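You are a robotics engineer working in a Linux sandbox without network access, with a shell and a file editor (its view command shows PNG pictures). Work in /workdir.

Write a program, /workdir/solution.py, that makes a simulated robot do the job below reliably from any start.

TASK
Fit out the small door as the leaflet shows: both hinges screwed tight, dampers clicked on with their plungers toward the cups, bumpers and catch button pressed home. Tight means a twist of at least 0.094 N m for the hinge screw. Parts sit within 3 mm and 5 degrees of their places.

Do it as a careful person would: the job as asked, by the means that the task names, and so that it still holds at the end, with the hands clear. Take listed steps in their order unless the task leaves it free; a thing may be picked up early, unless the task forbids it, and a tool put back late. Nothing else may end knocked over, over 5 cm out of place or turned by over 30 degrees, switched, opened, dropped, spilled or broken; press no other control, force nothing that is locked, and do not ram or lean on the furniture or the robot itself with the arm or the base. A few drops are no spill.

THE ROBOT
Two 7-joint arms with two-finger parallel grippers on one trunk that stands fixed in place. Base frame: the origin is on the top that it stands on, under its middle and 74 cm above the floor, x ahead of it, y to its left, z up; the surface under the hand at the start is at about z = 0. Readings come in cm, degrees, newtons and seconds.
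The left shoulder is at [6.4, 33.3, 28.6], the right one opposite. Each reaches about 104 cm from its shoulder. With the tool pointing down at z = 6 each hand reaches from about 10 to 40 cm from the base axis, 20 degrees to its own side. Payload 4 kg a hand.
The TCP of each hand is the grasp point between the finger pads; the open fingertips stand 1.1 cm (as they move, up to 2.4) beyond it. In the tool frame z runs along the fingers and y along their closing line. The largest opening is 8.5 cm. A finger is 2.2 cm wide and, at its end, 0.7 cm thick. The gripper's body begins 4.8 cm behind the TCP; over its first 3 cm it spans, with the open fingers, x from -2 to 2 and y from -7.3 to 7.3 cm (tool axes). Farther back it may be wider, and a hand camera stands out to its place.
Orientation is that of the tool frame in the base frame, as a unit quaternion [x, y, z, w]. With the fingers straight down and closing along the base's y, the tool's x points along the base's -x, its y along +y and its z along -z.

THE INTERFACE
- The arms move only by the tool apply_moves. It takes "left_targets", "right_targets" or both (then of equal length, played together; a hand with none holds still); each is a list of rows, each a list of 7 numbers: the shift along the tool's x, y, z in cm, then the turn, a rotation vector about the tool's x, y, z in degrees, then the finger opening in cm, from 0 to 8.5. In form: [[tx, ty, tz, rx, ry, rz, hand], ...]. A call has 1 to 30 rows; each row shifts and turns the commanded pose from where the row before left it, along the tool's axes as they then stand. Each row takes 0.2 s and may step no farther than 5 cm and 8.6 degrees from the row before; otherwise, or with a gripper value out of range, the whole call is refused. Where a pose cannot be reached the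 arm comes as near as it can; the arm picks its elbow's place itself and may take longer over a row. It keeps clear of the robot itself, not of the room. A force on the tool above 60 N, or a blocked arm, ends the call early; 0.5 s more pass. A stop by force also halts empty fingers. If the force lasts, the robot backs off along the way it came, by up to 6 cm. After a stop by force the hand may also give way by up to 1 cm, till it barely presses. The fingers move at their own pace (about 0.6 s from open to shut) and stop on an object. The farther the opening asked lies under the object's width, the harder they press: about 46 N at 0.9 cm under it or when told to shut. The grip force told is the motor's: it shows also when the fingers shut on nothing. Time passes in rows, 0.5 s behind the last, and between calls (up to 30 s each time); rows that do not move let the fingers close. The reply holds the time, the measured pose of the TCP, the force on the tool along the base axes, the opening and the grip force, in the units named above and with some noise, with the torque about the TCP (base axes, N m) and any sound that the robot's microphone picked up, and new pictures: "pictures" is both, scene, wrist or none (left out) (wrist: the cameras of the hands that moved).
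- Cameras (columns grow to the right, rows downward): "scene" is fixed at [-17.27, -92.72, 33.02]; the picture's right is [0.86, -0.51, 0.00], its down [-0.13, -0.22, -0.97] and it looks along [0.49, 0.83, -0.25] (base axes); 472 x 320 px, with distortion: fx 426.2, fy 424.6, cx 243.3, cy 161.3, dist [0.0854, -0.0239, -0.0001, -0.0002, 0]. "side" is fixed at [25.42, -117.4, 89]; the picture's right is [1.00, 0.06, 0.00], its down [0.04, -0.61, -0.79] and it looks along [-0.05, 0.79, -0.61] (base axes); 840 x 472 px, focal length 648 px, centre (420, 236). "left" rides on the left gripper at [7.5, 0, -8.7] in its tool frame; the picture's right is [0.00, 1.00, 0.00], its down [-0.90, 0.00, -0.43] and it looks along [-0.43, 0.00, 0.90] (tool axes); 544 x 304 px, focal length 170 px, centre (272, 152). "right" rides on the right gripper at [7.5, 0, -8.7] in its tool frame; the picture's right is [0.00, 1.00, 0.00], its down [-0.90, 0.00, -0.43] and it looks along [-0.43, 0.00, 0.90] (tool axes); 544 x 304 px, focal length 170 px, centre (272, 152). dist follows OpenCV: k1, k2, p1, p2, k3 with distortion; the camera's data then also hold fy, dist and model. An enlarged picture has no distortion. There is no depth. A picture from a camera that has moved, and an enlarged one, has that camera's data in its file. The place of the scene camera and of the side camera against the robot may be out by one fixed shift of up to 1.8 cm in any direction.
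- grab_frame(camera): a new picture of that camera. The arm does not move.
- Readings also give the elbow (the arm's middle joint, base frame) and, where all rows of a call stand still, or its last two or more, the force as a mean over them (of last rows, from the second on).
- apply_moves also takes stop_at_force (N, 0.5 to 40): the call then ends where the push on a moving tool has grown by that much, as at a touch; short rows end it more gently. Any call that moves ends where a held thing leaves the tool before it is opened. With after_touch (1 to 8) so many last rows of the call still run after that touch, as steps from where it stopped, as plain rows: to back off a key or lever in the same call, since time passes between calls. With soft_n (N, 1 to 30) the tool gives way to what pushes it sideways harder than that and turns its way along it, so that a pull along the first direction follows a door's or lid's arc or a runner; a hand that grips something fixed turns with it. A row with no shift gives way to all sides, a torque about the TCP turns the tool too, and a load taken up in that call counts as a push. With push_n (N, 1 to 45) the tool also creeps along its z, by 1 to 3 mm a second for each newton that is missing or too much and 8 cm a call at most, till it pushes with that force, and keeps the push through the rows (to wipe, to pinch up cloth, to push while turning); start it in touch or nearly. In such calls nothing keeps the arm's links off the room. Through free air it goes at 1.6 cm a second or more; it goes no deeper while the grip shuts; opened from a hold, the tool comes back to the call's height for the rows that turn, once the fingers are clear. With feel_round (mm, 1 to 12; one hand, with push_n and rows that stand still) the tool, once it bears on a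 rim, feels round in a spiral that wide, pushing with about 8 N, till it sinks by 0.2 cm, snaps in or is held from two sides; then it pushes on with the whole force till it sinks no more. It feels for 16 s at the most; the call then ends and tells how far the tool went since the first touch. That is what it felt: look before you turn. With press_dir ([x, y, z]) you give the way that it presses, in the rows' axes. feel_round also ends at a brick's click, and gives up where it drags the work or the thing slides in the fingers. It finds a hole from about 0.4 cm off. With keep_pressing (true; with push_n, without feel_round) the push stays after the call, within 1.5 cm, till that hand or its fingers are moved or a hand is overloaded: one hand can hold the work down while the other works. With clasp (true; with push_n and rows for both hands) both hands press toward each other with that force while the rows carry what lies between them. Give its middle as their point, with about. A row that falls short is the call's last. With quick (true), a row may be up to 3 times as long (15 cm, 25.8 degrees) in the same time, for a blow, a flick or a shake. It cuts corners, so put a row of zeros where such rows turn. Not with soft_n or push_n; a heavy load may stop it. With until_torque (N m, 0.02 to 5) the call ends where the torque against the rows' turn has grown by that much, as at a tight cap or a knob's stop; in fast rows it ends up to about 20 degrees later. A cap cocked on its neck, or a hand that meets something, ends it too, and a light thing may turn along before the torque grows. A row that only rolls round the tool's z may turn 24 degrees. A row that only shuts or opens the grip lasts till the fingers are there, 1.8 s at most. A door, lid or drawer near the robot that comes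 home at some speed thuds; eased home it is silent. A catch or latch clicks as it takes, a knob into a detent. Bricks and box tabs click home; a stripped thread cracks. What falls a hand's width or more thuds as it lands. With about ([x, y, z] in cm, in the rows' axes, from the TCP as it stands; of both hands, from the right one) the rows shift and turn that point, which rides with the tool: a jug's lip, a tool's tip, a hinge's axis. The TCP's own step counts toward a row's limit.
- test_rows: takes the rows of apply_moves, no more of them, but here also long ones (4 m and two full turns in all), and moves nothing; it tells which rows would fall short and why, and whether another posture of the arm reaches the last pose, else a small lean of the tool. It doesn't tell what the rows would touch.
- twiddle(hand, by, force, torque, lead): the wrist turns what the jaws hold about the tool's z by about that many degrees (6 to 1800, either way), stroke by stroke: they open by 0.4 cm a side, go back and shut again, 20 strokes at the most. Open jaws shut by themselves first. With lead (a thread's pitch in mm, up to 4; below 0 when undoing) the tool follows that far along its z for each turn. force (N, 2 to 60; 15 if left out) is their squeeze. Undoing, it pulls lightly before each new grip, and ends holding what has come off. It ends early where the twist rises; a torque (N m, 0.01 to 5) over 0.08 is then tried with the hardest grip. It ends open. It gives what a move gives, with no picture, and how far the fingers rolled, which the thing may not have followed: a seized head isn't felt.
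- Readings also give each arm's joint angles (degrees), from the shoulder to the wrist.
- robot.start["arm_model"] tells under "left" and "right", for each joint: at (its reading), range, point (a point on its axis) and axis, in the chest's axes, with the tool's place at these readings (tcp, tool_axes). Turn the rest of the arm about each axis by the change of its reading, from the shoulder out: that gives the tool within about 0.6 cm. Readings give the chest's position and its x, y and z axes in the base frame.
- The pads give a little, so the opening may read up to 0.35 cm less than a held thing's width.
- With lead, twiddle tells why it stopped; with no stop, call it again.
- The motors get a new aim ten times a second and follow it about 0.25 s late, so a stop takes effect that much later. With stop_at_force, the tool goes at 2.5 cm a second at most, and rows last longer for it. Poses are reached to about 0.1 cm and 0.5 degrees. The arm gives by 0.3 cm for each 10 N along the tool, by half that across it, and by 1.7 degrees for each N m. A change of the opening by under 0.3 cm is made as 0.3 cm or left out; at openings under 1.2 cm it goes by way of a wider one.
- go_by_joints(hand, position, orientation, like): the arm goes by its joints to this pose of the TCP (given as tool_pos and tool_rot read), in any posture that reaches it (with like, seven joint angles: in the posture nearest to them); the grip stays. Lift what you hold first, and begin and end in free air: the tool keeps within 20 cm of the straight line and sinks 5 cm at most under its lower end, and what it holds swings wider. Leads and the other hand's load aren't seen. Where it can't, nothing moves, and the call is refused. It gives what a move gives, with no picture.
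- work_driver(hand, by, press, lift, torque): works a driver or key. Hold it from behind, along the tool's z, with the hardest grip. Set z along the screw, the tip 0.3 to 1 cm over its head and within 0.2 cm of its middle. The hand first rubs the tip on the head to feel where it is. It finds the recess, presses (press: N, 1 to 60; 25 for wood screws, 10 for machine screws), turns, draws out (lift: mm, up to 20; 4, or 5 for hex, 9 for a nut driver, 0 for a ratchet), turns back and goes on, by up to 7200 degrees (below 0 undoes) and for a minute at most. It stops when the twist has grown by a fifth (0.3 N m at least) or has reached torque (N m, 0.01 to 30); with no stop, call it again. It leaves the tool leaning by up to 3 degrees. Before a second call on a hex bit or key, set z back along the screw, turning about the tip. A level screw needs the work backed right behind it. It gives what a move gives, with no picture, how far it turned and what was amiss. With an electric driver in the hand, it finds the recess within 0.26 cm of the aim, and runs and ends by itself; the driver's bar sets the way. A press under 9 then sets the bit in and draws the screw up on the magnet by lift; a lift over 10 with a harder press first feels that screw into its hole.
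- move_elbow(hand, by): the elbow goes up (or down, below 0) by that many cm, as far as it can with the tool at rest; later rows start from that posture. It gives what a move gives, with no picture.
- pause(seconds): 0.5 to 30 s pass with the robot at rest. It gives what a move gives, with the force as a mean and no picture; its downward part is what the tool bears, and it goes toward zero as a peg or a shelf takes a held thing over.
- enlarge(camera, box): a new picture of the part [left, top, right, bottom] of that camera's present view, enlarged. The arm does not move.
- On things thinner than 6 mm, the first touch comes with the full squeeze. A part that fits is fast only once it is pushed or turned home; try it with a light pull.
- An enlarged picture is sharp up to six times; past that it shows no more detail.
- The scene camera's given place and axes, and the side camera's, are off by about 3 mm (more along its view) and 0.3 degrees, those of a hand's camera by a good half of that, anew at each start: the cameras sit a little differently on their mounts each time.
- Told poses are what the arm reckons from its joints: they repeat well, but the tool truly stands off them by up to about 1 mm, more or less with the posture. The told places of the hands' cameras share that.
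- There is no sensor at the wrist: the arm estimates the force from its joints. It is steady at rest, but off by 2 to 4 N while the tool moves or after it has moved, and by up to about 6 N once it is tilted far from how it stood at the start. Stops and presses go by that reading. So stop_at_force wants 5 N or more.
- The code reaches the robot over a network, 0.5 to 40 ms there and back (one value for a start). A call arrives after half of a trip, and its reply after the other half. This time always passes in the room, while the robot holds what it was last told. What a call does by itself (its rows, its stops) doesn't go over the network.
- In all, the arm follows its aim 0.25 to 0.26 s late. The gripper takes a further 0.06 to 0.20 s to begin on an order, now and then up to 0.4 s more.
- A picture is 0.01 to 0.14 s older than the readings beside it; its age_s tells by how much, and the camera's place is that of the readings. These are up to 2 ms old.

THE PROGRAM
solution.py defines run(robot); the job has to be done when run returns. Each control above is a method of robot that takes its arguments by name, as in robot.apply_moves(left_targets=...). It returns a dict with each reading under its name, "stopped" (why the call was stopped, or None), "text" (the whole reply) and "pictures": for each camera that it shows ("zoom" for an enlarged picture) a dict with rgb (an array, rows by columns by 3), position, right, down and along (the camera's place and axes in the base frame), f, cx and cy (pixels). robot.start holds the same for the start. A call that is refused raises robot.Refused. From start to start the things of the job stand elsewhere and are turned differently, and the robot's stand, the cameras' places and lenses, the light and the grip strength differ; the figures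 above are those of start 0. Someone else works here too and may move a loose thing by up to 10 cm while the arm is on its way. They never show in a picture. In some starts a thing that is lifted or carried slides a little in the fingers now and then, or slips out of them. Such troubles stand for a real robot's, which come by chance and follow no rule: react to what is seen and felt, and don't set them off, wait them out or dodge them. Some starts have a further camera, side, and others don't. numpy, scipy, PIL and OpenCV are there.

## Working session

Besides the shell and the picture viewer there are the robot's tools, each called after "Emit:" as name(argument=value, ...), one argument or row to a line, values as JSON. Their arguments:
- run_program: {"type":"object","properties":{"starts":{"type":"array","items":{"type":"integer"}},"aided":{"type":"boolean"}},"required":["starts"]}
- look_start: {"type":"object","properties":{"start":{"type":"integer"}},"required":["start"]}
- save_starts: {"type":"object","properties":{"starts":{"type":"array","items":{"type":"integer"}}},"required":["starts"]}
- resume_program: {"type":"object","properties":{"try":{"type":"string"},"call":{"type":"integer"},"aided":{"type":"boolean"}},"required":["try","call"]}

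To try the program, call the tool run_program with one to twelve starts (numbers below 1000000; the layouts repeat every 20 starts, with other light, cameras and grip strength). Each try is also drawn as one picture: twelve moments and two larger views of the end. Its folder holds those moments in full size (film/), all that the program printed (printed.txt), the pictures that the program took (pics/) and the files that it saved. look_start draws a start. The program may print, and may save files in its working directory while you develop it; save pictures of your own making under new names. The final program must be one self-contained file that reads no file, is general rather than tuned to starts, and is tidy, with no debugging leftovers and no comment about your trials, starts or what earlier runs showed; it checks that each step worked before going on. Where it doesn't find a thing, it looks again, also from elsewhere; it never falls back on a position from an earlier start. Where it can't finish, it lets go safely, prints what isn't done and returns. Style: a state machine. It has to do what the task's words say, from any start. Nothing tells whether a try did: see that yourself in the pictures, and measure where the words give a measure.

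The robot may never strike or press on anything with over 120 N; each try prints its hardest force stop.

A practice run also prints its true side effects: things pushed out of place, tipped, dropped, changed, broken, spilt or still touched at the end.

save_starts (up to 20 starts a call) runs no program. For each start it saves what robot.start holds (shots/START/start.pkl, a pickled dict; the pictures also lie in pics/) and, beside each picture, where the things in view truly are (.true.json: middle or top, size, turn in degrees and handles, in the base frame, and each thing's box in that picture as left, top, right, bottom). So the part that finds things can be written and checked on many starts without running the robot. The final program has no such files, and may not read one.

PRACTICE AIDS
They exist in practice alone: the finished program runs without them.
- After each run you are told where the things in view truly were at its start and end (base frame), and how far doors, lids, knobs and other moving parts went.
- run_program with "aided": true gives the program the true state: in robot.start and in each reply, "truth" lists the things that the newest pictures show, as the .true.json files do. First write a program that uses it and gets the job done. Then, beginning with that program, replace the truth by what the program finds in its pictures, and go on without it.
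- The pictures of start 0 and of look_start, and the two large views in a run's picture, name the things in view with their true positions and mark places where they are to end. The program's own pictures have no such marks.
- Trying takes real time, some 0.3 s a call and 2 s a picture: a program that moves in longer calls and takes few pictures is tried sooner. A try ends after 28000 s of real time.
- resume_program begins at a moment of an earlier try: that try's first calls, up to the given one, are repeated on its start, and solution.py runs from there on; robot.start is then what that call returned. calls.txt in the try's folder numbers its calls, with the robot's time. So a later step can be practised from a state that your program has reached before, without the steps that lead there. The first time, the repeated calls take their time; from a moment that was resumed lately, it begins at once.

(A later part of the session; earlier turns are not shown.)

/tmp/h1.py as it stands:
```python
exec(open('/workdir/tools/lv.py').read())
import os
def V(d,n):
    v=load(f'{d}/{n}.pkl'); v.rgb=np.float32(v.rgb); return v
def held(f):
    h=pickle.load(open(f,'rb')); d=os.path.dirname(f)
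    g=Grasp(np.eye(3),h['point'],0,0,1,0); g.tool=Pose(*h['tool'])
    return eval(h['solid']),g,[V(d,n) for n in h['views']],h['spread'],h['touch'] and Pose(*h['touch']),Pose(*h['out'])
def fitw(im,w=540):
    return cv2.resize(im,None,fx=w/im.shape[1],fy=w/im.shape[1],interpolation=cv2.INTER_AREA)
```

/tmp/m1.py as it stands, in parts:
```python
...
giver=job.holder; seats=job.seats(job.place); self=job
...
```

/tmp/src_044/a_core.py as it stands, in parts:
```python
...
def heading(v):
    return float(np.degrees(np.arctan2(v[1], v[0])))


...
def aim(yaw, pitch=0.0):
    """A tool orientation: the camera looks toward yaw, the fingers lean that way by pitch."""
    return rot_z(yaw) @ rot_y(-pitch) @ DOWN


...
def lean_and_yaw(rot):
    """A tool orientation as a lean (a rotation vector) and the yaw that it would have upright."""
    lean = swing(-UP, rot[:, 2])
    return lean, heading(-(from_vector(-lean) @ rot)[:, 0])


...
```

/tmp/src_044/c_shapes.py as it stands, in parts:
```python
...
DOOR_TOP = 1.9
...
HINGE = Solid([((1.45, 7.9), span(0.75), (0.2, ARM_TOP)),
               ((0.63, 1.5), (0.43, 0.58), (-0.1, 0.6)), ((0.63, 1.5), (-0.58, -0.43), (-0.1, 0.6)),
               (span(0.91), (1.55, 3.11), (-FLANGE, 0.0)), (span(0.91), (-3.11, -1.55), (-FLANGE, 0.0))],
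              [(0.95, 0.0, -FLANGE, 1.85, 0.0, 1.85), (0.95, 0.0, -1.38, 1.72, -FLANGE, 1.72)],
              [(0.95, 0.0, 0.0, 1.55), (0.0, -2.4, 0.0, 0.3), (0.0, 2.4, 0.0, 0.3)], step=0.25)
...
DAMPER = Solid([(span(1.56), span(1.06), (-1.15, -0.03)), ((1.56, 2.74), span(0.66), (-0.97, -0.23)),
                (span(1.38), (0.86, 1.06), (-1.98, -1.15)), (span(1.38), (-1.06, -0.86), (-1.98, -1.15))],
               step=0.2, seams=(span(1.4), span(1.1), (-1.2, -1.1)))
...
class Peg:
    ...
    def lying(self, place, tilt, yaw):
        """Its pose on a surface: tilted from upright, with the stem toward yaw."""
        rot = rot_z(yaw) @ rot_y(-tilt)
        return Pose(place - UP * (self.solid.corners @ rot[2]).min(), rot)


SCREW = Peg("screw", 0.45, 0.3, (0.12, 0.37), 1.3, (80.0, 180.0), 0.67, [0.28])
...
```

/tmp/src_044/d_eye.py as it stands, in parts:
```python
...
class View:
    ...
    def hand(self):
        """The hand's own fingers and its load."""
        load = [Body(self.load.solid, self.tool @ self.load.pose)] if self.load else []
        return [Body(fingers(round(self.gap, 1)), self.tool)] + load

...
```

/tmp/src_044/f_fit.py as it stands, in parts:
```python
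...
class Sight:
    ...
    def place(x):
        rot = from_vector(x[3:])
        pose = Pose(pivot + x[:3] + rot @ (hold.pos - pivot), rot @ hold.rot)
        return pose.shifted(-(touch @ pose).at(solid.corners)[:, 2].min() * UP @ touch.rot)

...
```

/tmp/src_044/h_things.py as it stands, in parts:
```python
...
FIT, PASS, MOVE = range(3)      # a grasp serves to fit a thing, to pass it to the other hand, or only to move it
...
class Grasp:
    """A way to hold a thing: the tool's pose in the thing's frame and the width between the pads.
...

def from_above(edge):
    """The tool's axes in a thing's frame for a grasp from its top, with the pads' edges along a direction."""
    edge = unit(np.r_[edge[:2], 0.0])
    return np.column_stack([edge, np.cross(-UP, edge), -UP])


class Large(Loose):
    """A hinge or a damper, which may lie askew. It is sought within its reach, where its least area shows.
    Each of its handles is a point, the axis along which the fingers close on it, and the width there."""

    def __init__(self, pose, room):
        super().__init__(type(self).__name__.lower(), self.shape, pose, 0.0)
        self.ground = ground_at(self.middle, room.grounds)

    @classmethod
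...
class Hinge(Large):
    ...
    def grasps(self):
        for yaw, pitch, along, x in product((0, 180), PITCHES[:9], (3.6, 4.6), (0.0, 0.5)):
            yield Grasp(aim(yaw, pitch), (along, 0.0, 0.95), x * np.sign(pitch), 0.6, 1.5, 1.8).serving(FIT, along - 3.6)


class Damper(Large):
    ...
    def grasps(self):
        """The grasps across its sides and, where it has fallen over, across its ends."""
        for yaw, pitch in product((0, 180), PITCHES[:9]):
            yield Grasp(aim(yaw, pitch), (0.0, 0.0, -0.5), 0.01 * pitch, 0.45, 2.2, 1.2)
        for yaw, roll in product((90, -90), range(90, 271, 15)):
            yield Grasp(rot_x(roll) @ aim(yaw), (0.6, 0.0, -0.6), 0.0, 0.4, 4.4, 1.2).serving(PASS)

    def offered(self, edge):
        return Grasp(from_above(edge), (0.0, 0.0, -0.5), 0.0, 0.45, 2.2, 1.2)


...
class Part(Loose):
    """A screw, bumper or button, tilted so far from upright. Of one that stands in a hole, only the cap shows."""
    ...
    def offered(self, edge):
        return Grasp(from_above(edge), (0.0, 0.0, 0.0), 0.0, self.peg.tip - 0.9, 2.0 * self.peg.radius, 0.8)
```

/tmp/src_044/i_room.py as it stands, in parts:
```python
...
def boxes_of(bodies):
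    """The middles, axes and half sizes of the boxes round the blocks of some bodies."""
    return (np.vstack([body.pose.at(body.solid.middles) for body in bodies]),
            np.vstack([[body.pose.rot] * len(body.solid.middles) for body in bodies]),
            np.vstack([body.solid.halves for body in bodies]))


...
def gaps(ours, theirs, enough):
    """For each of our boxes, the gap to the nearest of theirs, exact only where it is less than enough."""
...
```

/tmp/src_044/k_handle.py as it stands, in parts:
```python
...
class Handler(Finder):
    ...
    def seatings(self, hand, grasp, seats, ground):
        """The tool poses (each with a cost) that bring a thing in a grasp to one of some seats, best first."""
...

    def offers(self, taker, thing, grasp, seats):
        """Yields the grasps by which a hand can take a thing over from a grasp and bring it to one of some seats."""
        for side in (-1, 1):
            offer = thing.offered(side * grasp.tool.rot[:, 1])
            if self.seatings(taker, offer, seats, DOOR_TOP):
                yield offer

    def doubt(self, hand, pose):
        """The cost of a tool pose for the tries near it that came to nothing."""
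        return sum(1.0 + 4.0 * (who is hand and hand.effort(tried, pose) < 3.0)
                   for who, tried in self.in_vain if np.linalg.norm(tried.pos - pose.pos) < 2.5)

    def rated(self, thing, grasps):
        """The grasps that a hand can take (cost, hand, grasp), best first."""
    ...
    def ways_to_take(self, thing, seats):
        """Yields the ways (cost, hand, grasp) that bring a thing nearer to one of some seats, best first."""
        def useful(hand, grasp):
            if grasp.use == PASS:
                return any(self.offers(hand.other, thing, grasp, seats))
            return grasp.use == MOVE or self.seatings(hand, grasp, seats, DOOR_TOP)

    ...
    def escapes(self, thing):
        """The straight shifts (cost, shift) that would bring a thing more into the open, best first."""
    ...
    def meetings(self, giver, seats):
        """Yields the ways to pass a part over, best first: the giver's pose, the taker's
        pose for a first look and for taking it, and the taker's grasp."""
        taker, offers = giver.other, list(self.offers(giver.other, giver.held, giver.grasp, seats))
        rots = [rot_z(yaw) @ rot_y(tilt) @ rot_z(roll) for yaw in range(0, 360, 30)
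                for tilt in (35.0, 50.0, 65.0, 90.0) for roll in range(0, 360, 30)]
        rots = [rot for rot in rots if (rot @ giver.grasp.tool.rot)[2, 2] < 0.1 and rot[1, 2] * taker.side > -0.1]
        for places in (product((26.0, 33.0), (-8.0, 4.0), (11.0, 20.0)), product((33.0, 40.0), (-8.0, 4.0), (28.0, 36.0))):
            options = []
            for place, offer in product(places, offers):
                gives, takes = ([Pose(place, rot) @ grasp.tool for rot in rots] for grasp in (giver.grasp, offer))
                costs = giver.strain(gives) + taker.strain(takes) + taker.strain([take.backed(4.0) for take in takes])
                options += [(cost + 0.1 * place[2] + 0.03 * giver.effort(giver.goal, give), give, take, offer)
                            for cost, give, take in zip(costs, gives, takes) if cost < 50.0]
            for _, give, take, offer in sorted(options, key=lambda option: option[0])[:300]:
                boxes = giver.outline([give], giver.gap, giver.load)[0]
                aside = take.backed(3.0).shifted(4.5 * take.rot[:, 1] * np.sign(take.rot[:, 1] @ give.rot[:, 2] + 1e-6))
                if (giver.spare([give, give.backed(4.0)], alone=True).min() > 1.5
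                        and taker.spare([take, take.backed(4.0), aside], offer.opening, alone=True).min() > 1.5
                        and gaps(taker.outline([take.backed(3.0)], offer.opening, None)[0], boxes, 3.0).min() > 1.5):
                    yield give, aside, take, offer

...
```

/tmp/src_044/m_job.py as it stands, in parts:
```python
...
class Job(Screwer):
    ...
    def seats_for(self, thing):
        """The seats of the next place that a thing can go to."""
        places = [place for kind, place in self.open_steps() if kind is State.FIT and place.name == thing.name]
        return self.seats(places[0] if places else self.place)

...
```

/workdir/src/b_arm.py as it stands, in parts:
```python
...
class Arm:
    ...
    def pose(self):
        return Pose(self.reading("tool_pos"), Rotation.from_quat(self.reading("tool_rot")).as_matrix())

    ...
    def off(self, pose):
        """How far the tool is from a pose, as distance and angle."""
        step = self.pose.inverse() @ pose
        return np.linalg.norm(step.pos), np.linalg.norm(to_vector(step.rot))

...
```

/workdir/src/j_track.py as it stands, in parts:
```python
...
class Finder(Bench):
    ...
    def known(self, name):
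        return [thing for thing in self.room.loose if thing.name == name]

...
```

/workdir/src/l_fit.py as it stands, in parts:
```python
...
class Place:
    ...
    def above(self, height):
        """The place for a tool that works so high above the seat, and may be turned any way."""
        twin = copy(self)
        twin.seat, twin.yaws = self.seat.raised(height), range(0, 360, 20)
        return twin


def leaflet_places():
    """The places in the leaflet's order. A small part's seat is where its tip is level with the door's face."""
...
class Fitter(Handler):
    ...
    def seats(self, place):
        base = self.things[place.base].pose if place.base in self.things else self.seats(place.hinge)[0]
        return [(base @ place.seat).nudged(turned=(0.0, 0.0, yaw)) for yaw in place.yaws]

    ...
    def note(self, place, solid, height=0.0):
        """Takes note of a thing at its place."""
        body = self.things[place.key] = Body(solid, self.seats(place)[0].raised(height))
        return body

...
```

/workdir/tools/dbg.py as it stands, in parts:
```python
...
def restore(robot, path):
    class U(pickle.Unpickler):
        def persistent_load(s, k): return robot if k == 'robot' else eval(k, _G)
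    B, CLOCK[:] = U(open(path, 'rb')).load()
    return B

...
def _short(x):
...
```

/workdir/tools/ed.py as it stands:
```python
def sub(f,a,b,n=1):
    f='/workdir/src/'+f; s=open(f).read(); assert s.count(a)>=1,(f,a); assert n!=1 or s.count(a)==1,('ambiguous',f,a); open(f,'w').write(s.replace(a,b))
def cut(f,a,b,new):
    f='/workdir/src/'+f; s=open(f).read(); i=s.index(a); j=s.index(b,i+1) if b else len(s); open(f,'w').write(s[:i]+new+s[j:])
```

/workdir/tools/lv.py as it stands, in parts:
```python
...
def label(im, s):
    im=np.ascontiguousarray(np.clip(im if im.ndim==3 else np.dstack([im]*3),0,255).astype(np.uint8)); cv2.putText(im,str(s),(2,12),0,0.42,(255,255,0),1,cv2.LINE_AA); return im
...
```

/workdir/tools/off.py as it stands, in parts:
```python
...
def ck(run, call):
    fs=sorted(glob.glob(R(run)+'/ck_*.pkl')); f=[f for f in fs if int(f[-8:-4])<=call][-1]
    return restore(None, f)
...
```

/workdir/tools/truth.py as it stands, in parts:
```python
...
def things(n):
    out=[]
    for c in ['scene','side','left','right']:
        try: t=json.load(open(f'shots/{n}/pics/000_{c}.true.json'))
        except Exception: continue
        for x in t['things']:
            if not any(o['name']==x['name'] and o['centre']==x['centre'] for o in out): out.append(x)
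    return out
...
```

Emit:
resume_program(
  try="043_start1013",
  call=307,
  aided=false,
)

```text
start 1013: the program ran to its end; ended at 895 s after 557 calls; force stops 0; side effects: none; picture: runs/048_start1013/film.png
truly, at the start (base frame, cm): small door middle [32.6, 5.6, 1.0], turned -93.0 degrees; soft-close hinge middle [31.2, 36.0, 2.4], turned -89.0 degrees; soft-close hinge middle [31.3, 27.6, 2.4], turned -89.0 degrees; clip-on damper middle [21.1, 35.9, 3.7], turned -89.0 degrees; clip-on damper middle [21.3, 27.5, 3.7], turned -89.0 degrees; hinge screw middle [18.5, -16.5, 2.3], turned -90.0 degrees; hinge screw middle [18.5, -20.5, 2.3], turned -90.0 degrees; hinge screw middle [18.6, -36.1, 0.3], turned -110.0 degrees; hinge screw middle [13.1, -27.9, 0.3], turned -48.0 degrees; push-in bumper middle [23.8, -17.5, 2.3], turned -90.0 degrees; push-in bumper middle [23.8, -22.5, 2.3], turned -90.0 degrees; catch button middle [15.8, -13.1, 0.6], turned -45.0 degrees; electric cross screwdriver middle [37.0, -22.0, 15.9], turned -99.0 degrees; way bar (green end pushed in: it drives in; red: o middle [36.6, -21.9, 10.8], slid to 0.5 (shut -0.5, open 0.5); cross screwdriver middle [35.8, -30.4, 10.1], turned -99.0 degrees; electric cross screwdriver shaft middle [37.1, -21.9, 5.5], turned to 0.0 degrees (shut 0.0, open 360.0)
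truly, at the end (base frame, cm): small door middle [32.6, 5.2, 1.0], turned -92.0 degrees; soft-close hinge middle [21.2, 14.0, 2.1], turned -92.0 degrees; soft-close hinge middle [20.7, -3.0, 2.1], turned -91.0 degrees; clip-on damper middle [21.2, 35.9, 3.7], turned -89.0 degrees; clip-on damper middle [21.3, 27.5, 3.7], turned -89.0 degrees; hinge screw middle [24.8, 16.4, 2.7], turned 177.0 degrees; hinge screw middle [24.7, 11.6, 2.7], turned 12.0 degrees; hinge screw middle [24.2, -5.4, 2.7], turned -129.0 degrees; hinge screw middle [24.4, -0.6, 2.7], turned 108.0 degrees; push-in bumper middle [23.8, -17.5, 2.3], turned -90.0 degrees; push-in bumper middle [23.8, -22.5, 2.3], turned -90.0 degrees; catch button middle [15.8, -13.1, 0.6], turned -45.0 degrees; screw board middle [21.0, -22.5, 1.1], turned -90.0 degrees; way bar (green end pushed in: it drives in; red: o middle [36.6, -21.9, 10.8], slid to 0.5 (shut -0.5, open 0.5); electric cross screwdriver shaft middle [37.1, -21.9, 5.5], turned to 0.0 degrees (shut 0.0, open 360.0); electric cross screwdriver middle [37.0, -22.0, 15.9], turned -99.0 degrees
truly, parts that move: way bar (green end pushed in: it drives in; red: o slides from -5 (shut) to 5 (open) mm: 5 at the start, 5 to 5 on the way, 5 at the end; electric cross screwdriver shaft turns from 0 (shut) to 360 (open) degrees: 0 at the start, 0 to 0 on the way, 0 at the end
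fit: the screw does not take hold
Not done: screw 1, screw 2, screw 3, screw 4, damper 1, damper 2, bumper 1, bumper 2, catch button 1
```

```bash
cd /workdir && W=190 tools/lg 048_start1013 307 | sed 's/ | (.*//' | grep "STATE FIT\|tugged\|held\|feel\|TROUBLE\|seated" | sed 's/^\[\([0-9]*\) [0-9]*s\]/\1/' | cut -c1-150
```

```text
319 feel left [ 18.34 -16.14 5.02] -> None
322 STATE FIT screw 1
330 = fit_seated_hinge (v0330 [24.89 14.35 2.15]y176.7t0.0 ) -> ([24.83 14.36 2.15]y177.4t0.0 0.38)
340 feel left [28.76 16.85 5.59] -> 0.01
345 = held (v0345) shift [-0.09 0.03 0.01] turn [ 1.23 1.14 -0.01] score 0.57
357 feel left [25.2 16.87 5.6 ] -> 0.22
368 feel left [25.14 16.94 5.6 ] -> 0.10
371 tugged True from [25.17 16.9 5.71] e [-0.72 3.93 14. ] F [-1. 5. 5.1] -> lag 24 dF 4.2
386 feel left [ 18.47 -20.55 5.02] -> None
389 STATE FIT screw 2
395 = fit_seated_hinge (v0395 [24.83 14.36 2.15]y177.4t0.0 ) -> ([24.61 14.21 2.15]y176.7t0.0 0.43)
406 feel left [27.96 11.63 5.57] -> 0.03
411 = held (v0411) shift [-0.04 0.03 0.03] turn [-1.08 0.99 0. ] score 0.62
423 feel left [24.48 11.76 5.6 ] -> 0.19
433 feel left [24.39 11.71 5.6 ] -> 0.21
446 feel left [24.57 11.8 5.6 ] -> -0.01
449 tugged True from [24.51 11.79 5.58] e [-5.62 -1.47 12. ] F [-3.1 2.9 4.6] -> lag 23 dF 4.2
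468 feel left [ 12.72 -28.02 2.66] -> 0.01
483 feel left [33.14 -1.53 4.61] -> 0.00
507 feel left [34.23 -0.64 4.32] -> -0.00
527 feel right [34.18 3.47 12. ] -> None
533 STATE FIT screw 3
539 = fit_seated_hinge (v0539 [23.68 -2.82 2.15]y177.5t0.0 ) -> ([23.96 -2.53 2.15]y-178.8t0.0 0.32)
548 feel right [27.41 -0.06 5.2 ] -> 0.22
553 = held (v0553) shift [-0.17 -0.02 0.21] turn [ 1.58 -6.79 0.02] score 0.33
558 = fit_seated_hinge (v0558 [23.96 -2.53 2.15]y-178.8t0.0 ) -> ([23.93 -2.57 2.15]y-179.8t0.0 0.34)
568 feel right [27.36 -0.19 5.42] -> 0.01
573 = held (v0573) shift [ 0. -0.01 0. ] turn [-0.55 8.11 0.01] score 0.38
578 = fit_seated_hinge (v0578 [23.93 -2.57 2.15]y-179.8t0.0 ) -> ([23.93 -2.55 2.15]y-179.9t0.0 0.35)
588 feel right [27.56 0.03 5.41] -> 0.01
593 = held (v0593) shift [-0.01 0. 0.01] turn [ 0.09 -0.14 -0.01] score 0.38
606 feel right [24.06 0.02 5.42] -> 0.11
609 tugged False from [24.31 -0.11 5.53] e [ 8.34 -3.3 13. ] F [-0.6 0.6 2.7] -> lag 4 dF 2.7
613 tugged False from [24.16 -0.04 5.51] e [ 5.16 -1.72 11. ] F [-0.3 -1.3 1.9] -> lag -2 dF 1.5
617 tugged False from [24.36 -0.12 5.5 ] e [ 1.53 1.12 10. ] F [0.6 0.4 3.4] -> lag -1 dF 2.2
621 tugged False from [24.04 0.05 5.49] e [4.97 1.86 9. ] F [-0.2 0. 1.5] -> lag 2 dF 1.6
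625 tugged False from [24.52 -0.2 5.51] e [ 5.71 -1.46 11. ] F [ 0.3 -0.8 1. ] -> lag 1 dF 2.3
629 tugged False from [24.31 -0.14 5.51] e [ 8.34 -6.3 11. ] F [-0.1 -3. 2.2] -> lag 4 dF 2.1
632 TROUBLE the screw does not take hold
632 STATE FIT screw 3
639 = fit_seated_hinge (v0639 [23.93 -2.55 2.15]y-179.9t0.0 ) -> ([24.25 -2.65 2.15]y-175.1t0.0 0.35)
650 feel right [27.65 0.22 5.42] -> -0.11
655 = held (v0655) shift [-0.05 -0. -0.12] turn [-4.42 -0.08 0. ] score 0.35
667 feel right [24.32 -0.13 5.3 ] -> 0.19
677 feel right [24.4 -0.19 5.3 ] -> 0.20
687 feel right [24.24 -0.07 5.3 ] -> 0.19
697 feel right [24.41 -0.09 5.3 ] -> 0.22
709 feel right [24.23 -0.17 5.3 ] -> 0.01
712 tugged True from [24.48 -0.41 5.23] e [-9.47 -0.99 5. ] F [-3.7 -1. -0.3] -> lag 19 dF 5.3
732 feel left [ 19.51 -35.97 2.6 ] -> -0.01
746 feel left [33.74 -1.68 4.5 ] -> 0.01
773 feel right [31.72 -2.01 4.32] -> -0.01
796 feel left [33.78 5.3 11.9 ] -> None
802 STATE FIT screw 4
808 = fit_seated_hinge (v0808 [24.25 -2.65 2.15]y-175.1t0.0 ) -> ([24.16 -3.05 2.15]y176.1t0.0 0.36)
818 feel left [27.49 -5.68 5.2 ] -> 0.18
823 = held (v0823) shift [-0.01 0.03 0.18] turn [ 0.02 0.44 -0.01] score 0.61
834 feel left [24.04 -5.44 5.38] -> 0.18
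845 feel left [23.96 -5.5 5.38] -> 0.18
858 feel left [24.12 -5.38 5.38] -> -0.09
861 tugged True from [24.11 -5.4 5.28] e [-4.6 -2.13 12. ] F [-3.1 3.6 4.6] -> lag 23 dF 3.7
```

```bash
cd /workdir && grep -n "STATE FIT bumper 1\|STATE PICK bumper" runs/044_start1015/log.txt | head -3; n=$(grep "STATE PICK bumper 2" runs/044_start1015/log.txt | head -1 | cut -d' ' -f1 | tr -d '['); W=200 tools/lq 044_start1015 $n $((n+190))
```

```text
328:[1379 1496s] STATE PICK bumper 1 cpu 84
334:[1395 1518s] STATE FIT bumper 1 cpu 89
355:[1518 1638s] STATE PICK bumper 2 cpu 92
1518 STATE PICK bumper 2
1518 > pick (right bumper90@[ 19.27 -13.07 0.6 ]y165.8t90.0 Mw1.7c2.7) lean [-5. 0. 0.] yaw 90 spare [0.72]
1523 = refit (bumper90@[ 19.27 -13.07 0.6 ]y165.8t90.0 v1523 .) -> 1.31
f-0.05 1534 grip right 1.65 [-1.3 -0.7 0.7]
1535 STATE SET_DOWN bumper 2
f-0.02 1548 STATE SEEK bumper 2
1559 = identify_small ([22.12 5.8 1.9 ] . (bumper)) -> bumper90@[22.84 6.03 2.5 ]y165.7t90.0
1559 STATE PICK bumper 2
1559 > pick (left bumper90@[22.84 6.03 2.5 ]y165.7t90.0 Mw1.2c0.0) lean [ 0. -0. 0.] yaw -14 spare [2.]
1568 = refit (bumper90@[22.84 6.03 2.5 ]y165.7t90.0 v1568 .) -> 0.98
fNone 1576 grip left 1.2 [ 0.7 -2. -0.7]
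1577 STATE SET_DOWN bumper 2
f-0.02 1590 STATE SEEK bumper 2
1598 = identify_small ([22.12 5.8 1.9 ] . (bumper)) -> bumper90@[22.74 5.48 2.5 ]y165.5t90.0
1598 STATE PICK bumper 2
1598 > pick (left bumper90@[22.74 5.48 2.5 ]y165.5t90.0 Mw1.2c0.0) lean [ 0. -0. 0.] yaw -15 spare [2.]
1603 = refit (bumper90@[22.74 5.48 2.5 ]y165.5t90.0 v1603 .) -> 0.97
fNone 1611 grip left 1.17 [ 0.7 -0.8 -1.6]
1612 STATE SET_DOWN bumper 2
f0.03 1625 STATE SEEK bumper 2
1633 = identify_small ([22.12 5.8 1.9 ] . (bumper)) -> bumper90@[22.79 5.62 2.5 ]y165.8t90.0
1633 STATE PICK bumper 2
1633 > pick (left bumper90@[22.79 5.62 2.5 ]y165.8t90.0 Mw1.2c0.0) lean [ 0. -0. 0.] yaw -14 spare [2.]
1638 = refit (bumper90@[22.79 5.62 2.5 ]y165.8t90.0 v1638 .) -> 0.98
fNone 1646 grip left 1.17 [ 1. -2.2 -0.6]
1647 STATE SET_DOWN bumper 2
f-0.01 1659 STATE SEEK bumper 2
1667 = identify_small ([22.12 5.8 1.9 ] . (bumper)) -> bumper90@[22.82 5.66 2.5 ]y165.5t90.0
1667 STATE PICK bumper 2
1667 > pick (left bumper90@[22.82 5.66 2.5 ]y165.5t90.0 Mw1.2c0.0) lean [ 0. -0. 0.] yaw -15 spare [2.]
1672 = refit (bumper90@[22.82 5.66 2.5 ]y165.5t90.0 v1672 .) -> 0.99
fNone 1679 grip left 1.17 [ 0.6 -2.1 -1.2]
1680 STATE SET_DOWN bumper 2
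f-0.01 1692 STATE SEEK bumper 2
1700 = identify_small ([22.12 5.8 1.9 ] . (bumper)) -> bumper90@[22.88 5.62 2.5 ]y165.6t90.0
1700 STATE PICK bumper 2
1700 > pick (left bumper90@[22.88 5.62 2.5 ]y165.6t90.0 Mw1.2c0.0) lean [ 0. -0. 0.] yaw -14 spare [2.]
1705 = refit (bumper90@[22.88 5.62 2.5 ]y165.6t90.0 v1705 .) -> 0.98
```

```bash
cd /workdir && cat tools/off.py | head -40; cat > /tmp/d1.py <<'EOF'
exec(open('/workdir/tools/off.py').read())
job=ck('044_start1015',1598)
thing=job.known('bumper')[0]; seats=job.seats_for(thing)
print(_short(thing), _short(job.things['door'].pose), seats[0].pos, job.place.label)
for c,h,g in job.rated(thing, thing.grasps()):
    if g.use!=MOVE: print(round(c,1),h.name,_short(g), lean_and_yaw((thing.pose@g.tool).rot), [ _short(o) for o in job.offers(h.other,thing,g,seats)])
print([ (round(c,1),h.name,_short(g)) for c,h,g in islice(job.ways_to_take(thing,seats),4)])
EOF
python3 /tmp/d1.py
```

```text
# offline: all sources + checkpoints + saved views
import glob, os, sys
os.makedirs('/tmp/offwork',exist_ok=True); os.chdir('/tmp/offwork')
exec(open('/tmp/h1.py').read().replace("exec(open('/workdir/tools/lv.py').read())", open('/workdir/tools/lv.py').read().replace('[a-h]_*.py','[a-z]_*.py')))
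exec(open('/workdir/tools/dbg.py').read())
def log(*a):
    if VERBOSE[0]: print(*a)
VERBOSE=[False]
def R(run): return run if run.startswith('/') else glob.glob('/workdir/runs/'+run)[0]
def ck(run, call):
    fs=sorted(glob.glob(R(run)+'/ck_*.pkl')); f=[f for f in fs if int(f[-8:-4])<=call][-1]
    return restore(None, f)
def W(run, n):
    v=V(R(run), f'v{n:04d}'); v.name=f'v{n:04d}'; return v
fit_held=_fh
bumper90@[22.74  5.48  2.5 ]y165.5t90.0 [20.79  5.62  1.9 ]y90.2t0.0 [11.46 18.1   3.08] bumper 2
5.8 left Pw0.5c-0.0 (array([ 0., -0.,  0.]), 165.47236478011584) []
5.9 right Pw0.5c-0.0 (array([ 0., -0.,  0.]), 165.47236478011584) []
6.9 left Pw0.5c1.0 (array([ 0., -0.,  0.]), -14.527635219884152) []
7.1 right Pw0.5c1.0 (array([ 0., -0.,  0.]), -14.527635219884152) []
[(np.float64(10.8), 'left', 'Mw1.2c0.0'), (np.float64(10.8), 'left', 'Mw1.2c0.0'), (np.float64(11.0), 'right', 'Mw1.2c0.0'), (np.float64(11.0), 'right', 'Mw1.2c0.0')]
```

```bash
cd /workdir && cat > /tmp/ed2.py <<'EOF'
exec(open('/workdir/tools/ed.py').read())
cut('k_handle.py', "    def offers(self, taker, thing, grasp, seats):", "    def doubt(self, hand, pose):", '''    def offers(self, taker, thing, grasp, seats):
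        """The most upright grasps by which a hand can take a thing over from a grasp and bring it to one of some seats."""
        for pitches in ((0,), (-15, 15), (-30, 30)):
            offers = [thing.offered(heading(side * grasp.tool.rot[:, 1]), pitch) for side in (-1, 1) for pitch in pitches]
            if offers := [offer for offer in offers if self.seatings(taker, offer, seats, DOOR_TOP)]:
                break
        return offers

''')
sub('k_handle.py', "return any(self.offers(hand.other, thing, grasp, seats))", "return self.offers(hand.other, thing, grasp, seats)")
sub('k_handle.py', "list(self.offers(giver.other, giver.held, giver.grasp, seats))", "self.offers(giver.other, giver.held, giver.grasp, seats)")
cut('h_things.py', "def from_above(edge):", "class Large(Loose):", "")
sub('h_things.py', '''    def offered(self, edge):
        return Grasp(from_above(edge), (0.0, 0.0, -0.5), 0.0, 0.45, 2.2, 1.2)
''', '''    def offered(self, yaw, pitch):
        """A grasp from above."""
        return Grasp(aim(yaw, pitch), (0.0, 0.0, -0.5), 0.01 * pitch, 0.45, 2.2, 1.2)
''')
sub('h_things.py', "            yield Grasp(aim(yaw, pitch), (0.0, 0.0, -0.5), 0.01 * pitch, 0.45, 2.2, 1.2)\n", "            yield self.offered(yaw, pitch)\n")
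sub('h_things.py', '''    def offered(self, edge):
        return Grasp(from_above(edge), (0.0, 0.0, 0.0), 0.0, self.peg.tip - 0.9, 2.0 * self.peg.radius, 0.8)
''', '''    def offered(self, yaw, pitch):
        """A grasp from above that leaves the stem to the other hand."""
        depth = self.peg.tip - 0.9 - 0.005 * abs(pitch)
        return Grasp(aim(yaw, pitch), (0.0, 0.0, 0.0), 0.75 * np.sign(pitch), depth, 2.0 * self.peg.radius, 0.8)
''')
EOF
python3 /tmp/ed2.py; grep -n from_above src/*; python3 /tmp/d1.py; cat /tmp/mc.py | head -50
```

```text
bumper90@[22.74  5.48  2.5 ]y165.5t90.0 [20.79  5.62  1.9 ]y90.2t0.0 [11.46 18.1   3.08] bumper 2
5.8 left Pw0.5c-0.0 (array([ 0., -0.,  0.]), 165.47236478011584) ['Fw1.2c0.4', 'Fw1.2c0.4', 'Fw1.2c0.4', 'Fw1.2c0.4']
5.9 right Pw0.5c-0.0 (array([ 0., -0.,  0.]), 165.47236478011584) ['Fw1.2c0.4', 'Fw1.2c0.4', 'Fw1.2c0.4', 'Fw1.2c0.4']
6.9 left Pw0.5c1.0 (array([ 0., -0.,  0.]), -14.527635219884152) ['Fw1.2c0.4', 'Fw1.2c0.4', 'Fw1.2c0.4', 'Fw1.2c0.4']
7.1 right Pw0.5c1.0 (array([ 0., -0.,  0.]), -14.527635219884152) ['Fw1.2c0.4', 'Fw1.2c0.4', 'Fw1.2c0.4', 'Fw1.2c0.4']
[(np.float64(5.8), 'left', 'Pw0.5c-0.0'), (np.float64(5.9), 'right', 'Pw0.5c-0.0'), (np.float64(6.9), 'left', 'Pw0.5c1.0'), (np.float64(7.1), 'right', 'Pw0.5c1.0')]
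exec(open('/workdir/tools/off.py').read())
import time
rng=np.random.default_rng(int(sys.argv[1])); N=int(sys.argv[2])
runs=sys.argv[3:]
for run in runs:
    j=restore(None,sorted(glob.glob(R(run)+"/ck_*.pkl"))[0]); j.in_vain=[]
    j.things['driver']=Driver(j.things['driver'].pose)
    places=leaflet_places(); j.room.loose[:]=[]
    for p in places[:2]: j.note(p,HINGE)
    for p in places[6:8]: j.note(p,DAMPER)
    board=j.things['screw board'].pose; stats=Counter()
    for k in range(N):
        while True:
            peg=(SCREW,SCREW,BUMPER,BUTTON)[rng.integers(4)]; tilt=peg.rests[rng.integers(len(peg.rests))] if peg is not SCREW else 80.0
            pt=np.r_[board.pos[:2]+rng.uniform(-18,18,2),0]
            if pt[0]<6: continue
            pt[2]=ground_at(pt,j.room.grounds)
            th=Part(peg,peg.lying(pt,tilt,rng.uniform(0,360)),tilt,pt[2])
            g=gaps(boxes_of([th]),boxes_of([b for b in j.room.fixed+list(j.things.values()) if b not in j.room.up_to(pt[2])]),3).min()
            if 0.05<g<1.5: break
        j.room.loose[:]=[th]; place={SCREW:places[2],BUMPER:places[8],BUTTON:places[10]}[peg]
        t=time.process_time(); hist=[]
        for it in range(3):
            w=next(j.ways_to_take(th,j.seats(place)),(99,))
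            hist.append(f'{w[0]:.0f}')
            if w[0]<17: break
            n=list(islice(j.nudges(th),1))
            if not n: hist.append('NO-NUDGE'); break
            hist.append(f'n{np.linalg.norm(n[0][2]):.0f}'); th.pose=th.pose.shifted(n[0][2])
        key='easy' if len(hist)==1 else 'nudged' if w[0]<17 else 'hard' if w[0]<99 else 'FAIL'
        stats[key]+=1
        if key!='easy': print(run,key,peg.name,tilt,pt,f'gap {g:.1f}',hist,f'{time.process_time()-t:.0f}s',flush=True)
    print(run,stats,flush=True)
```

```bash
cd /workdir && cat > /tmp/d2.py <<'EOF'
exec(open('/workdir/tools/off.py').read())
import re,time
best={}
for d in sorted(glob.glob('/workdir/runs/0[2-4]*_start*')):
    fs=sorted(glob.glob(d+'/ck_*.pkl'))
    if fs and int(fs[0][-8:-4])<200: best[int(d.split('start')[1])%20]=fs[0]
print(sorted(best))
for lay in sorted(best):
    try: j=restore(None,best[lay])
    except Exception as e: print(lay,'ERR',e); continue
    j.in_vain=[]; j.room.loose[:]=[]; places=leaflet_places(); out=[]
    for p in places:
        if p.peg:
            th=Part(p.peg,p.peg.lying(np.array([30,0,1.9]),90 if p.peg is not SCREW else 80,0),90,1.9)
            g=[g for g in th.grasps() if g.use==PASS][0]
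            s=''
            for h in j.hands:
                o=j.offers(h,th,g,j.seats(p)); s+= '-' if not o else str(int(round(np.linalg.norm(lean_and_yaw(o[0].tool.rot)[0])/15)))
            out.append(f'{p.label[:2]}{p.label[-1]}:{s}')
        j.note(p,p.peg.solid if p.peg else DAMPER if p.hinge else HINGE)
    print(lay,_short(j.things['door'].pose),' '.join(out),flush=True)
EOF
python3 /tmp/d2.py
```

```text
Traceback (most recent call last):
  File "/tmp/d2.py", line 6, in <module>
    if fs and int(fs[0][-8:-4])<200: best[int(d.split('start')[1])%20]=fs[0]
              ~~~^^^^^^^^^^^^^^
ValueError: invalid literal for int() with base 10: 'rvey'
```

```bash
cd /workdir && sed -i "s#/ck_\*.pkl#/ck_0*.pkl#" /tmp/d2.py && python3 /tmp/d2.py; n=$(grep "TROUBLE" runs/044_start1005/log.txt | cut -c1-110); echo "$n"
```

```text
[0, 1, 2, 3, 4, 5, 6, 7, 8, 9, 10, 11, 13, 14, 15, 16, 17, 18, 19]
0 [30.7  -7.21  1.9 ]y90.4t0.0 sc1:00 sc2:00 sc3:00 sc4:00 bu1:01 bu2:00 ca1:00
1 [31.01 -2.8   1.9 ]y-89.1t0.0 sc1:00 sc2:00 sc3:00 sc4:00 bu1:00 bu2:00 ca1:00
2 [28.58 -0.75  1.9 ]y-96.6t0.0 sc1:00 sc2:00 sc3:00 sc4:00 bu1:00 bu2:00 ca1:00
3 [27.25 -0.62  1.9 ]y-92.0t0.0 sc1:00 sc2:00 sc3:00 sc4:00 bu1:00 bu2:00 ca1:00
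4 [25.76  5.56  1.9 ]y-174.0t0.0 sc1:00 sc2:00 sc3:10 sc4:10 bu1:00 bu2:00 ca1:00
5 [36.15 -1.8   1.9 ]y-90.5t0.0 sc1:00 sc2:00 sc3:00 sc4:00 bu1:00 bu2:00 ca1:00
6 [25.68 -1.08  1.9 ]y-12.3t0.0 sc1:00 sc2:00 sc3:00 sc4:00 bu1:10 bu2:00 ca1:00
7 [37.58  1.46  1.9 ]y-92.9t0.0 sc1:00 sc2:00 sc3:00 sc4:00 bu1:00 bu2:00 ca1:00
8 [28.91  1.44  1.9 ]y11.4t0.0 sc1:00 sc2:00 sc3:00 sc4:00 bu1:00 bu2:00 ca1:00
9 [36.2   0.97  1.9 ]y-82.0t0.0 sc1:00 sc2:00 sc3:00 sc4:00 bu1:00 bu2:00 ca1:00
10 [29.14  1.3   1.9 ]y177.8t0.0 sc1:00 sc2:00 sc3:00 sc4:00 bu1:00 bu2:00 ca1:00
11 [29.75  0.57  1.9 ]y-82.8t0.0 sc1:00 sc2:00 sc3:00 sc4:00 bu1:00 bu2:00 ca1:00
13 [32.49  5.48  1.9 ]y-93.0t0.0 sc1:10 sc2:00 sc3:00 sc4:00 bu1:00 bu2:00 ca1:00
14 [31.05 -2.21  1.9 ]y1.0t0.0 sc1:00 sc2:00 sc3:00 sc4:00 bu1:00 bu2:00 ca1:00
15 [20.14  5.9   1.9 ]y92.5t0.0 sc1:00 sc2:00 sc3:00 sc4:00 bu1:10 bu2:21 ca1:01
16 [33.31  1.13  1.9 ]y-90.5t0.0 sc1:00 sc2:00 sc3:00 sc4:00 bu1:00 bu2:00 ca1:00
17 [31.3  -9.45  1.9 ]y-93.2t0.0 sc1:00 sc2:00 sc3:01 sc4:01 bu1:00 bu2:00 ca1:00
18 [ 31.88 -10.94   1.9 ]y-153.6t0.0 sc1:00 sc2:00 sc3:00 sc4:00 bu1:00 bu2:01 ca1:00
19 [ 30.2  -12.89   1.9 ]y-166.6t0.0 sc1:00 sc2:00 sc3:00 sc4:00 bu1:00 bu2:02 ca1:00
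[1058 1112s] TROUBLE the screw does not take hold
[1079 1125s] TROUBLE the hinge has moved in its cup
[1193 1263s] TROUBLE the hinge is not where it was
[1499 1535s] TROUBLE the screw does not take hold
[1521 1549s] TROUBLE the hinge has moved in its cup
[1802 1891s] TROUBLE the screw slipped out of the fingers
[2265 2554s] TROUBLE the screw slipped out of the fingers
[2314 2628s] TROUBLE the screw can't be grasped where it seems to be
[2322 2640s] TROUBLE the screw can't be grasped where it seems to be
[2331 2653s] TROUBLE the screw can't be grasped where it seems to be
[2339 2663s] TROUBLE the screw can't be grasped where it seems to be
[2347 2674s] TROUBLE the screw can't be grasped where it seems to be
```

```bash
cd /workdir && W=170 tools/lq 044_start1005 1765 2335 | grep -v "STATE SEEK\|SHORT" | cut -c1-200 | tail -64
```

```text
f-0.08 f0.38 tugTrue f-0.08 1774 STATE PICK screw 4
1774 > pick (right screw80@[ 20.6 -37.57 0.48]y-14.1t80.0 Mw0.5c2.4) lean [ 43. -25. 0.] yaw -120 spare [0.59]
1784 = refit (screw80@[ 20.6 -37.57 0.48]y-14.1t80.0 v1784 .) -> 0.71
f-0.06 1795 grip right 0.4 [0.4 2.3 1.3]
1796 STATE SET_DOWN screw 4
1800 stopped apply_moves stopped in row 21 (right hand): the held thing left the tool; the commanded pose is now the measured one
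1800 HELD right [ 19.75 -39.06 4.37] -> [ 19.75 -39.06 36. ] at [ 19.8 -38.98 35.91] [0.13 0.25] stopped in row 21 (right hand): the held thing left the tool; the
1802 TROUBLE the screw slipped out of the fingers
none-0.7,1.9 none-5.31,1.9 none-2.61,1.9 none2.95,1.9 none-6.84,1.9 none-2.63,1.9 none9.65,1.9 none44.1,-14.92 none-6.93,1.9 none26.9,-16.57 none29.42,-11.97 none43.94,-15.04 none-7.01,1.9 none-7.5,1.
2206 = identify_small ([ 27.66 -39.04 0. ] . (screw)) -> catch button180@[ 27.71 -39.09 0.35]y-180.0
2242 = identify_small ([ 15.99 -50.96 0. ] . (screw)) -> screw80@[ 15.85 -51.48 0.48]y61.4t80.0
2242 STATE PICK screw 4
2242 > pick (right screw80@[ 15.85 -51.48 0.48]y61.4t80.0 Mw0.9c0.3) lean [ 18. -10. 0.] yaw -119 spare [2.]
2248 = refit (screw80@[ 15.85 -51.48 0.48]y61.4t80.0 v2248 .) -> 0.78
f-0.04 2259 grip right 0.92 [0.6 2.8 1.5]
2260 STATE SET_DOWN screw 4
2263 stopped go_by_joints stopped (right hand): the held thing left the tool; the commanded pose is now the measured one
2265 TROUBLE the screw slipped out of the fingers
none-2.31,1.9 none-6.72,1.9 none-2.67,1.9 2314 = identify_small ([ 28.23 -18.17 0. ] . (screw)) -> screw180@[ 28.24 -17.98 0.27]y-180.0
2314 STATE PICK screw 4
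2314 TROUBLE the screw can't be grasped where it seems to be
2322 = identify_small ([ 28.24 -17.98 0. ] . (screw)) -> screw180@[ 28.3 -17.91 0.27]y180.0
2322 STATE PICK screw 4
2322 TROUBLE the screw can't be grasped where it seems to be
2331 = identify_small ([ 28.3 -17.91 0. ] . (screw)) -> screw180@[ 28.22 -17.89 0.27]y-180.0
2331 STATE PICK screw 4
2331 TROUBLE the screw can't be grasped where it seems to be
```

```bash
cd /workdir && cat /tmp/b4.py; python3 /tmp/b4.py 044_start1005:2314,2322; cat src/j_track.py; cat > /tmp/d3.py <<'EOF'
exec(open('/workdir/tools/off.py').read())
job=ck('044_start1005',2322)
th=job.known('screw')[0]
print(_short(th)); 
for k,b in job.things.items(): print(k,_short(b.pose), round(float(gaps(boxes_of([th]),boxes_of([b]),9).min()),2))
print(job.escapes(th))
EOF
python3 /tmp/d3.py
```

```text
exec(open('/workdir/tools/off.py').read())
ims=[]
for a in sys.argv[1:]:
    run,ns=a.split(':')
    for n in ns.split(','):
        v=W(run,int(n)); ims.append(cv2.resize(np.clip(v.rgb,0,255).astype(np.uint8),None,fx=380/v.rgb.shape[0],fy=380/v.rgb.shape[0]))
cv2.imwrite('/workdir/view/a.png',np.hstack(ims)[...,::-1])


# ----------------------------------------------------------------------------- keeping track of loose things

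LARGE_STOCK = {"hinge": 2, "damper": 2}
SMALL_STOCK = {SCREW.name: 4, BUMPER.name: 2, BUTTON.name: 1}


class Finder(Bench):
    """Finds the loose things, and finds them again when they are not where they were."""

    def known(self, name):
        return [thing for thing in self.room.loose if thing.name == name]

    def count(self, name):
        """How many things of a kind are fitted, in a hand or known to lie somewhere."""
        things = self.room.loose + [hand.held for hand in self.hands if hand.held]
        return sum(thing.name == name for thing in things) + len(self.room.named(f"fitted {name}"))

    def lacking(self, stock):
        """The names of the things of a stock that are not accounted for."""
        return [name for name, number in stock.items() for _ in range(number - self.count(name))]

    def under(self, point):
        return np.r_[point[:2], ground_at(point, self.room.grounds)]

    def closer(self, point, distance, margin, lean, unlike=None):
        """A close view of a point by whichever hand can get one."""
        hand = self.nearest_hand(point)
        return (hand.look_at(point, distance, margin, lean, unlike)
                or hand.other.look_at(point, distance, margin, lean, unlike))

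    def inspect(self, point, stock):
        """Takes note of the thing of a stock that rests near a point, if there is one."""
        distance, margin = (24.0, 6.5) if stock is LARGE_STOCK else (21.0, 2.6)
        first = self.closer(point + 0.4 * UP, distance, margin, 10.0)
        if first is None:
            return
        views = list(filter(None, (first, self.closer(point + 0.4 * UP, distance, margin, 45.0, first))))
        if stock is LARGE_STOCK:
            thing = identify_large(views, point, self.room)
        else:
            thing = identify_small(views, point, self.room, self.lacking(stock))
        if thing:
            self.room.loose[:] = [other for other in self.room.loose if np.linalg.norm(other.pose.pos - thing.pose.pos) > 0.7]
            self.room.loose.append(thing)

    def strays(self, view, middle, stock):
        """The points in a view where an unknown thing of a stock may rest, the likeliest first."""
        room, scale = self.room, view.scale(middle)
        least, usual, most = (1.5, 12.0, 80.0) if stock is LARGE_STOCK else (0.2, 1.3, 7.0)
        found = blobs(view, unlike_ground(view, scale, room.grounds, room.fittings + room.loose), scale, room.grounds)
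        found.sort(key=lambda blob: 0.03 * np.linalg.norm(blob[0] - middle) - min(1.0, blob[1] / usual))
        return [point for point, area in found if least < area < most and np.linalg.norm(point - middle) < 20.0]

    def sweep(self, place, stock, blanks):
        """Looks down on a place and inspects what shows there; what has twice been a blank is left out."""
        view, earlier = self.nearest_hand(place).look_at(place, 35.0, 17.0, density=16.0), len(blanks)

        def fresh(point):
            repeats = [k for k, blank in enumerate(blanks) if np.linalg.norm(point - blank) < 1.0]
            return len(repeats) < 2 and all(k < earlier for k in repeats)

        while view and (lacking := len(self.lacking(stock))):
            point = next(filter(fresh, self.strays(view, place, stock)), None)
            if point is None:
                return
            self.inspect(point, stock)
            if len(self.lacking(stock)) >= lacking:
                blanks.append(point)

    def find(self, stock, near):
        """Looks for what is lacking of a stock, first round a place and then all over the table.
        Where one kind is too many, one of that kind may have been mistaken."""
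        places = [self.under(near + (x, y, 0.0)) for x in range(-48, 49, 12) for y in range(-112, 113, 14)]
        places = [place for place in places if 6.0 < place[0] < 54.0 and abs(place[1] + 6.0) < 60.0]
        places.sort(key=lambda place: -np.linalg.norm(place - near))
        blanks, checked = [], []
        while self.lacking(stock):
            doubtful = [thing for thing in self.room.loose
                        if thing.name in stock and self.count(thing.name) > stock[thing.name] and thing not in checked]
            if doubtful:
                self.room.forget(doubtful[-1])
                self.inspect(self.under(doubtful[-1].middle), stock)
                checked += self.room.loose[-1:]
            elif places:
                self.sweep(places.pop(), stock, blanks)
            else:
                raise Failed(f"not found: {', '.join(self.lacking(stock))}")

    def find_door_again(self, hand):
        door = self.things["door"].pose
        known = [body for body in self.room.fittings if body not in self.room.named("fitted")]
        for lean in (0.0, 20.0):
            view = hand.look_at(door.pos, 42.0, 26.0, lean, density=10.0)
            pose = view and fit_door(view, door, known)
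            if pose:
                return self.place_door(pose)
        raise Failed("the door is not to be found")Traceback (most recent call last):
  File "/tmp/d3.py", line 3, in <module>
    th=job.known('screw')[0]
       ~~~~~~~~~~~~~~~~~~^^^
IndexError: list index out of range
```

View /workdir/view/a.png

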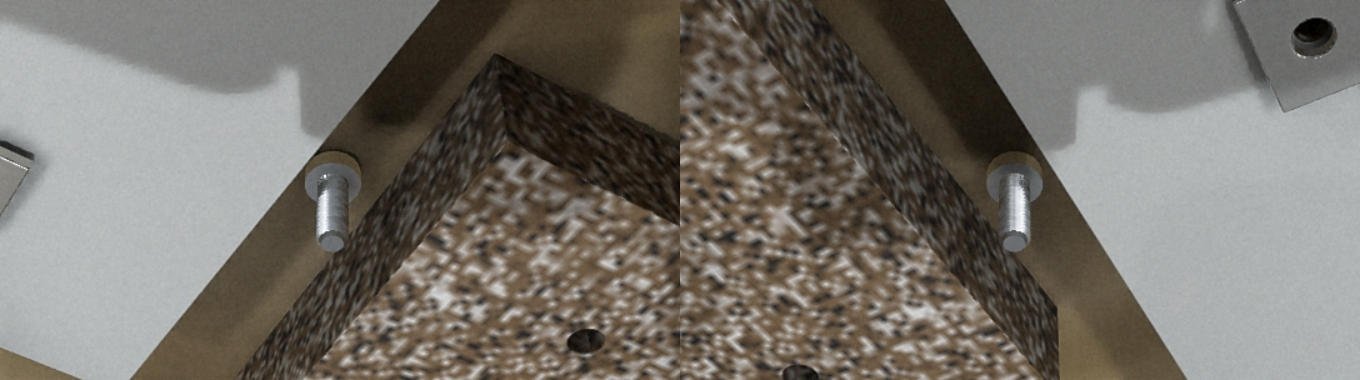

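```bash
cd /workdir && for d in runs/03[0-9]_* runs/04[34]_*; do awk -v r=$(basename $d) '/STATE/{s=$4" "$5" "$6} /> pick/{p=$5" "$(NF-11)} /TROUBLE.*slipped/{print r, $1, s, "|", h} /HELD.*left the tool/{h=$0; sub(/.* at \[/,"[",h); sub(/\].*/,"]",h)} /go_by_joints stopped/{h="joints"} /STATE/{h=""}' $d/log.txt; done; ls -d runs/03[0-9]_* runs/04[34]_* | wc -l
```

```text
031_start13 [559 PICK screw 4 | 
031_start13 [1015 FIT damper 1 | joints
032_start7 [436 PICK screw 2 | 
032_start9 [485 PASS_OVER screw 2 | [30.79 -6.81 11.96]
032_start9 [868 PASS_OVER screw 4 | [34.96  4.64  9.12]
034_start66 [412 PASS_OVER screw 1 | [30.29 -2.8  23.46]
034_start66 [744 SET_DOWN screw 4 | [ 25.63 -39.2   23.22]
034_start66 [806 FIT screw 4 | [34.4  -8.56 10.  ]
037_start86 [251 FIT hinge 2 | [34.45  9.14  8.11]
038_start102 [683 FIT screw 3 | [20.09 -5.38  6.07]
038_start103 [357 PICK screw 1 | 
038_start103 [410 FIT screw 1 | [21.87  9.14  8.72]
038_start103 [1520 FIT bumper 1 | [35.71  4.52 10.05]
038_start105 [447 PICK hinge 2 | 
038_start105 [894 FIT screw 1 | [28.21  9.49  6.06]
038_start107 [214 PICK hinge 1 | 
038_start86 [550 FIT screw 2 | [20.96 -6.34  9.06]
038_start86 [620 FIT screw 2 | [25.05 -1.98  9.79]
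043_start1002 [449 PICK screw 2 | 
044_start1001 [264 FIT hinge 1 | [25.69  5.08  8.43]
044_start1001 [308 FIT hinge 1 | [23.1   4.21  8.82]
044_start1001 [805 PICK screw 3 | 
044_start1001 [1494 PASS_OVER bumper 1 | [31.18 -0.93 28.84]
044_start1001 [1941 PICK catch button | 
044_start1005 [1802 SET_DOWN screw 4 | [ 19.8  -38.98  35.91]
044_start1005 [2265 SET_DOWN screw 4 | joints
044_start1006 [470 PICK screw 1 | 
044_start1011 [722 PICK screw 1 | 
044_start1011 [759 PASS_OVER screw 1 | [33.65  2.38 19.14]
044_start1019 [604 PICK screw 2 | 
044_start1019 [840 PICK screw 3 | 
044_start1019 [1029 SET_DOWN screw 4 | [ 23.09 -28.63  26.82]
044_start1019 [2239 RETREAT damper 1 | joints
45
```

```bash
cd /workdir && for r in 1011 1019; do echo == $r; grep "TROUBLE" runs/044_start$r/log.txt | cut -c1-110; done
```

```text
== 1011
[521 553s] TROUBLE the screw does not take hold
[543 566s] TROUBLE the hinge has moved in its cup
[578 606s] TROUBLE the hinge is not where it was
[692 734s] TROUBLE the screw is not where it was
[722 762s] TROUBLE the screw slipped out of the fingers
[759 804s] TROUBLE the screw slipped out of the fingers
[1120 1207s] TROUBLE the screw does not stand out of the fingers
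[1140 1221s] TROUBLE the screw does not stand out of the fingers
[1595 1643s] TROUBLE the screw does not take hold
[1785 1787s] TROUBLE the screw does not take hold
[2358 2399s] TROUBLE the bumper did not come between the fingers
[2405 2491s] TROUBLE the bumper did not come between the fingers
== 1019
[47 87s] TROUBLE the screwdrivers not found
[93 161s] TROUBLE the screwdrivers not found
[604 766s] TROUBLE the screw slipped out of the fingers
[840 996s] TROUBLE the screw slipped out of the fingers
[1001 1176s] TROUBLE the screw did not come between the fingers
[1029 1218s] TROUBLE the screw slipped out of the fingers
[1302 1537s] TROUBLE the screw does not take hold
[1477 1661s] TROUBLE the screw does not take hold
[1765 1908s] TROUBLE the screw does not take hold
[2164 2332s] TROUBLE damper 1 does not snap home
[2234 2400s] TROUBLE the right arm finds no way
[2239 2413s] TROUBLE the damper slipped out of the fingers
```

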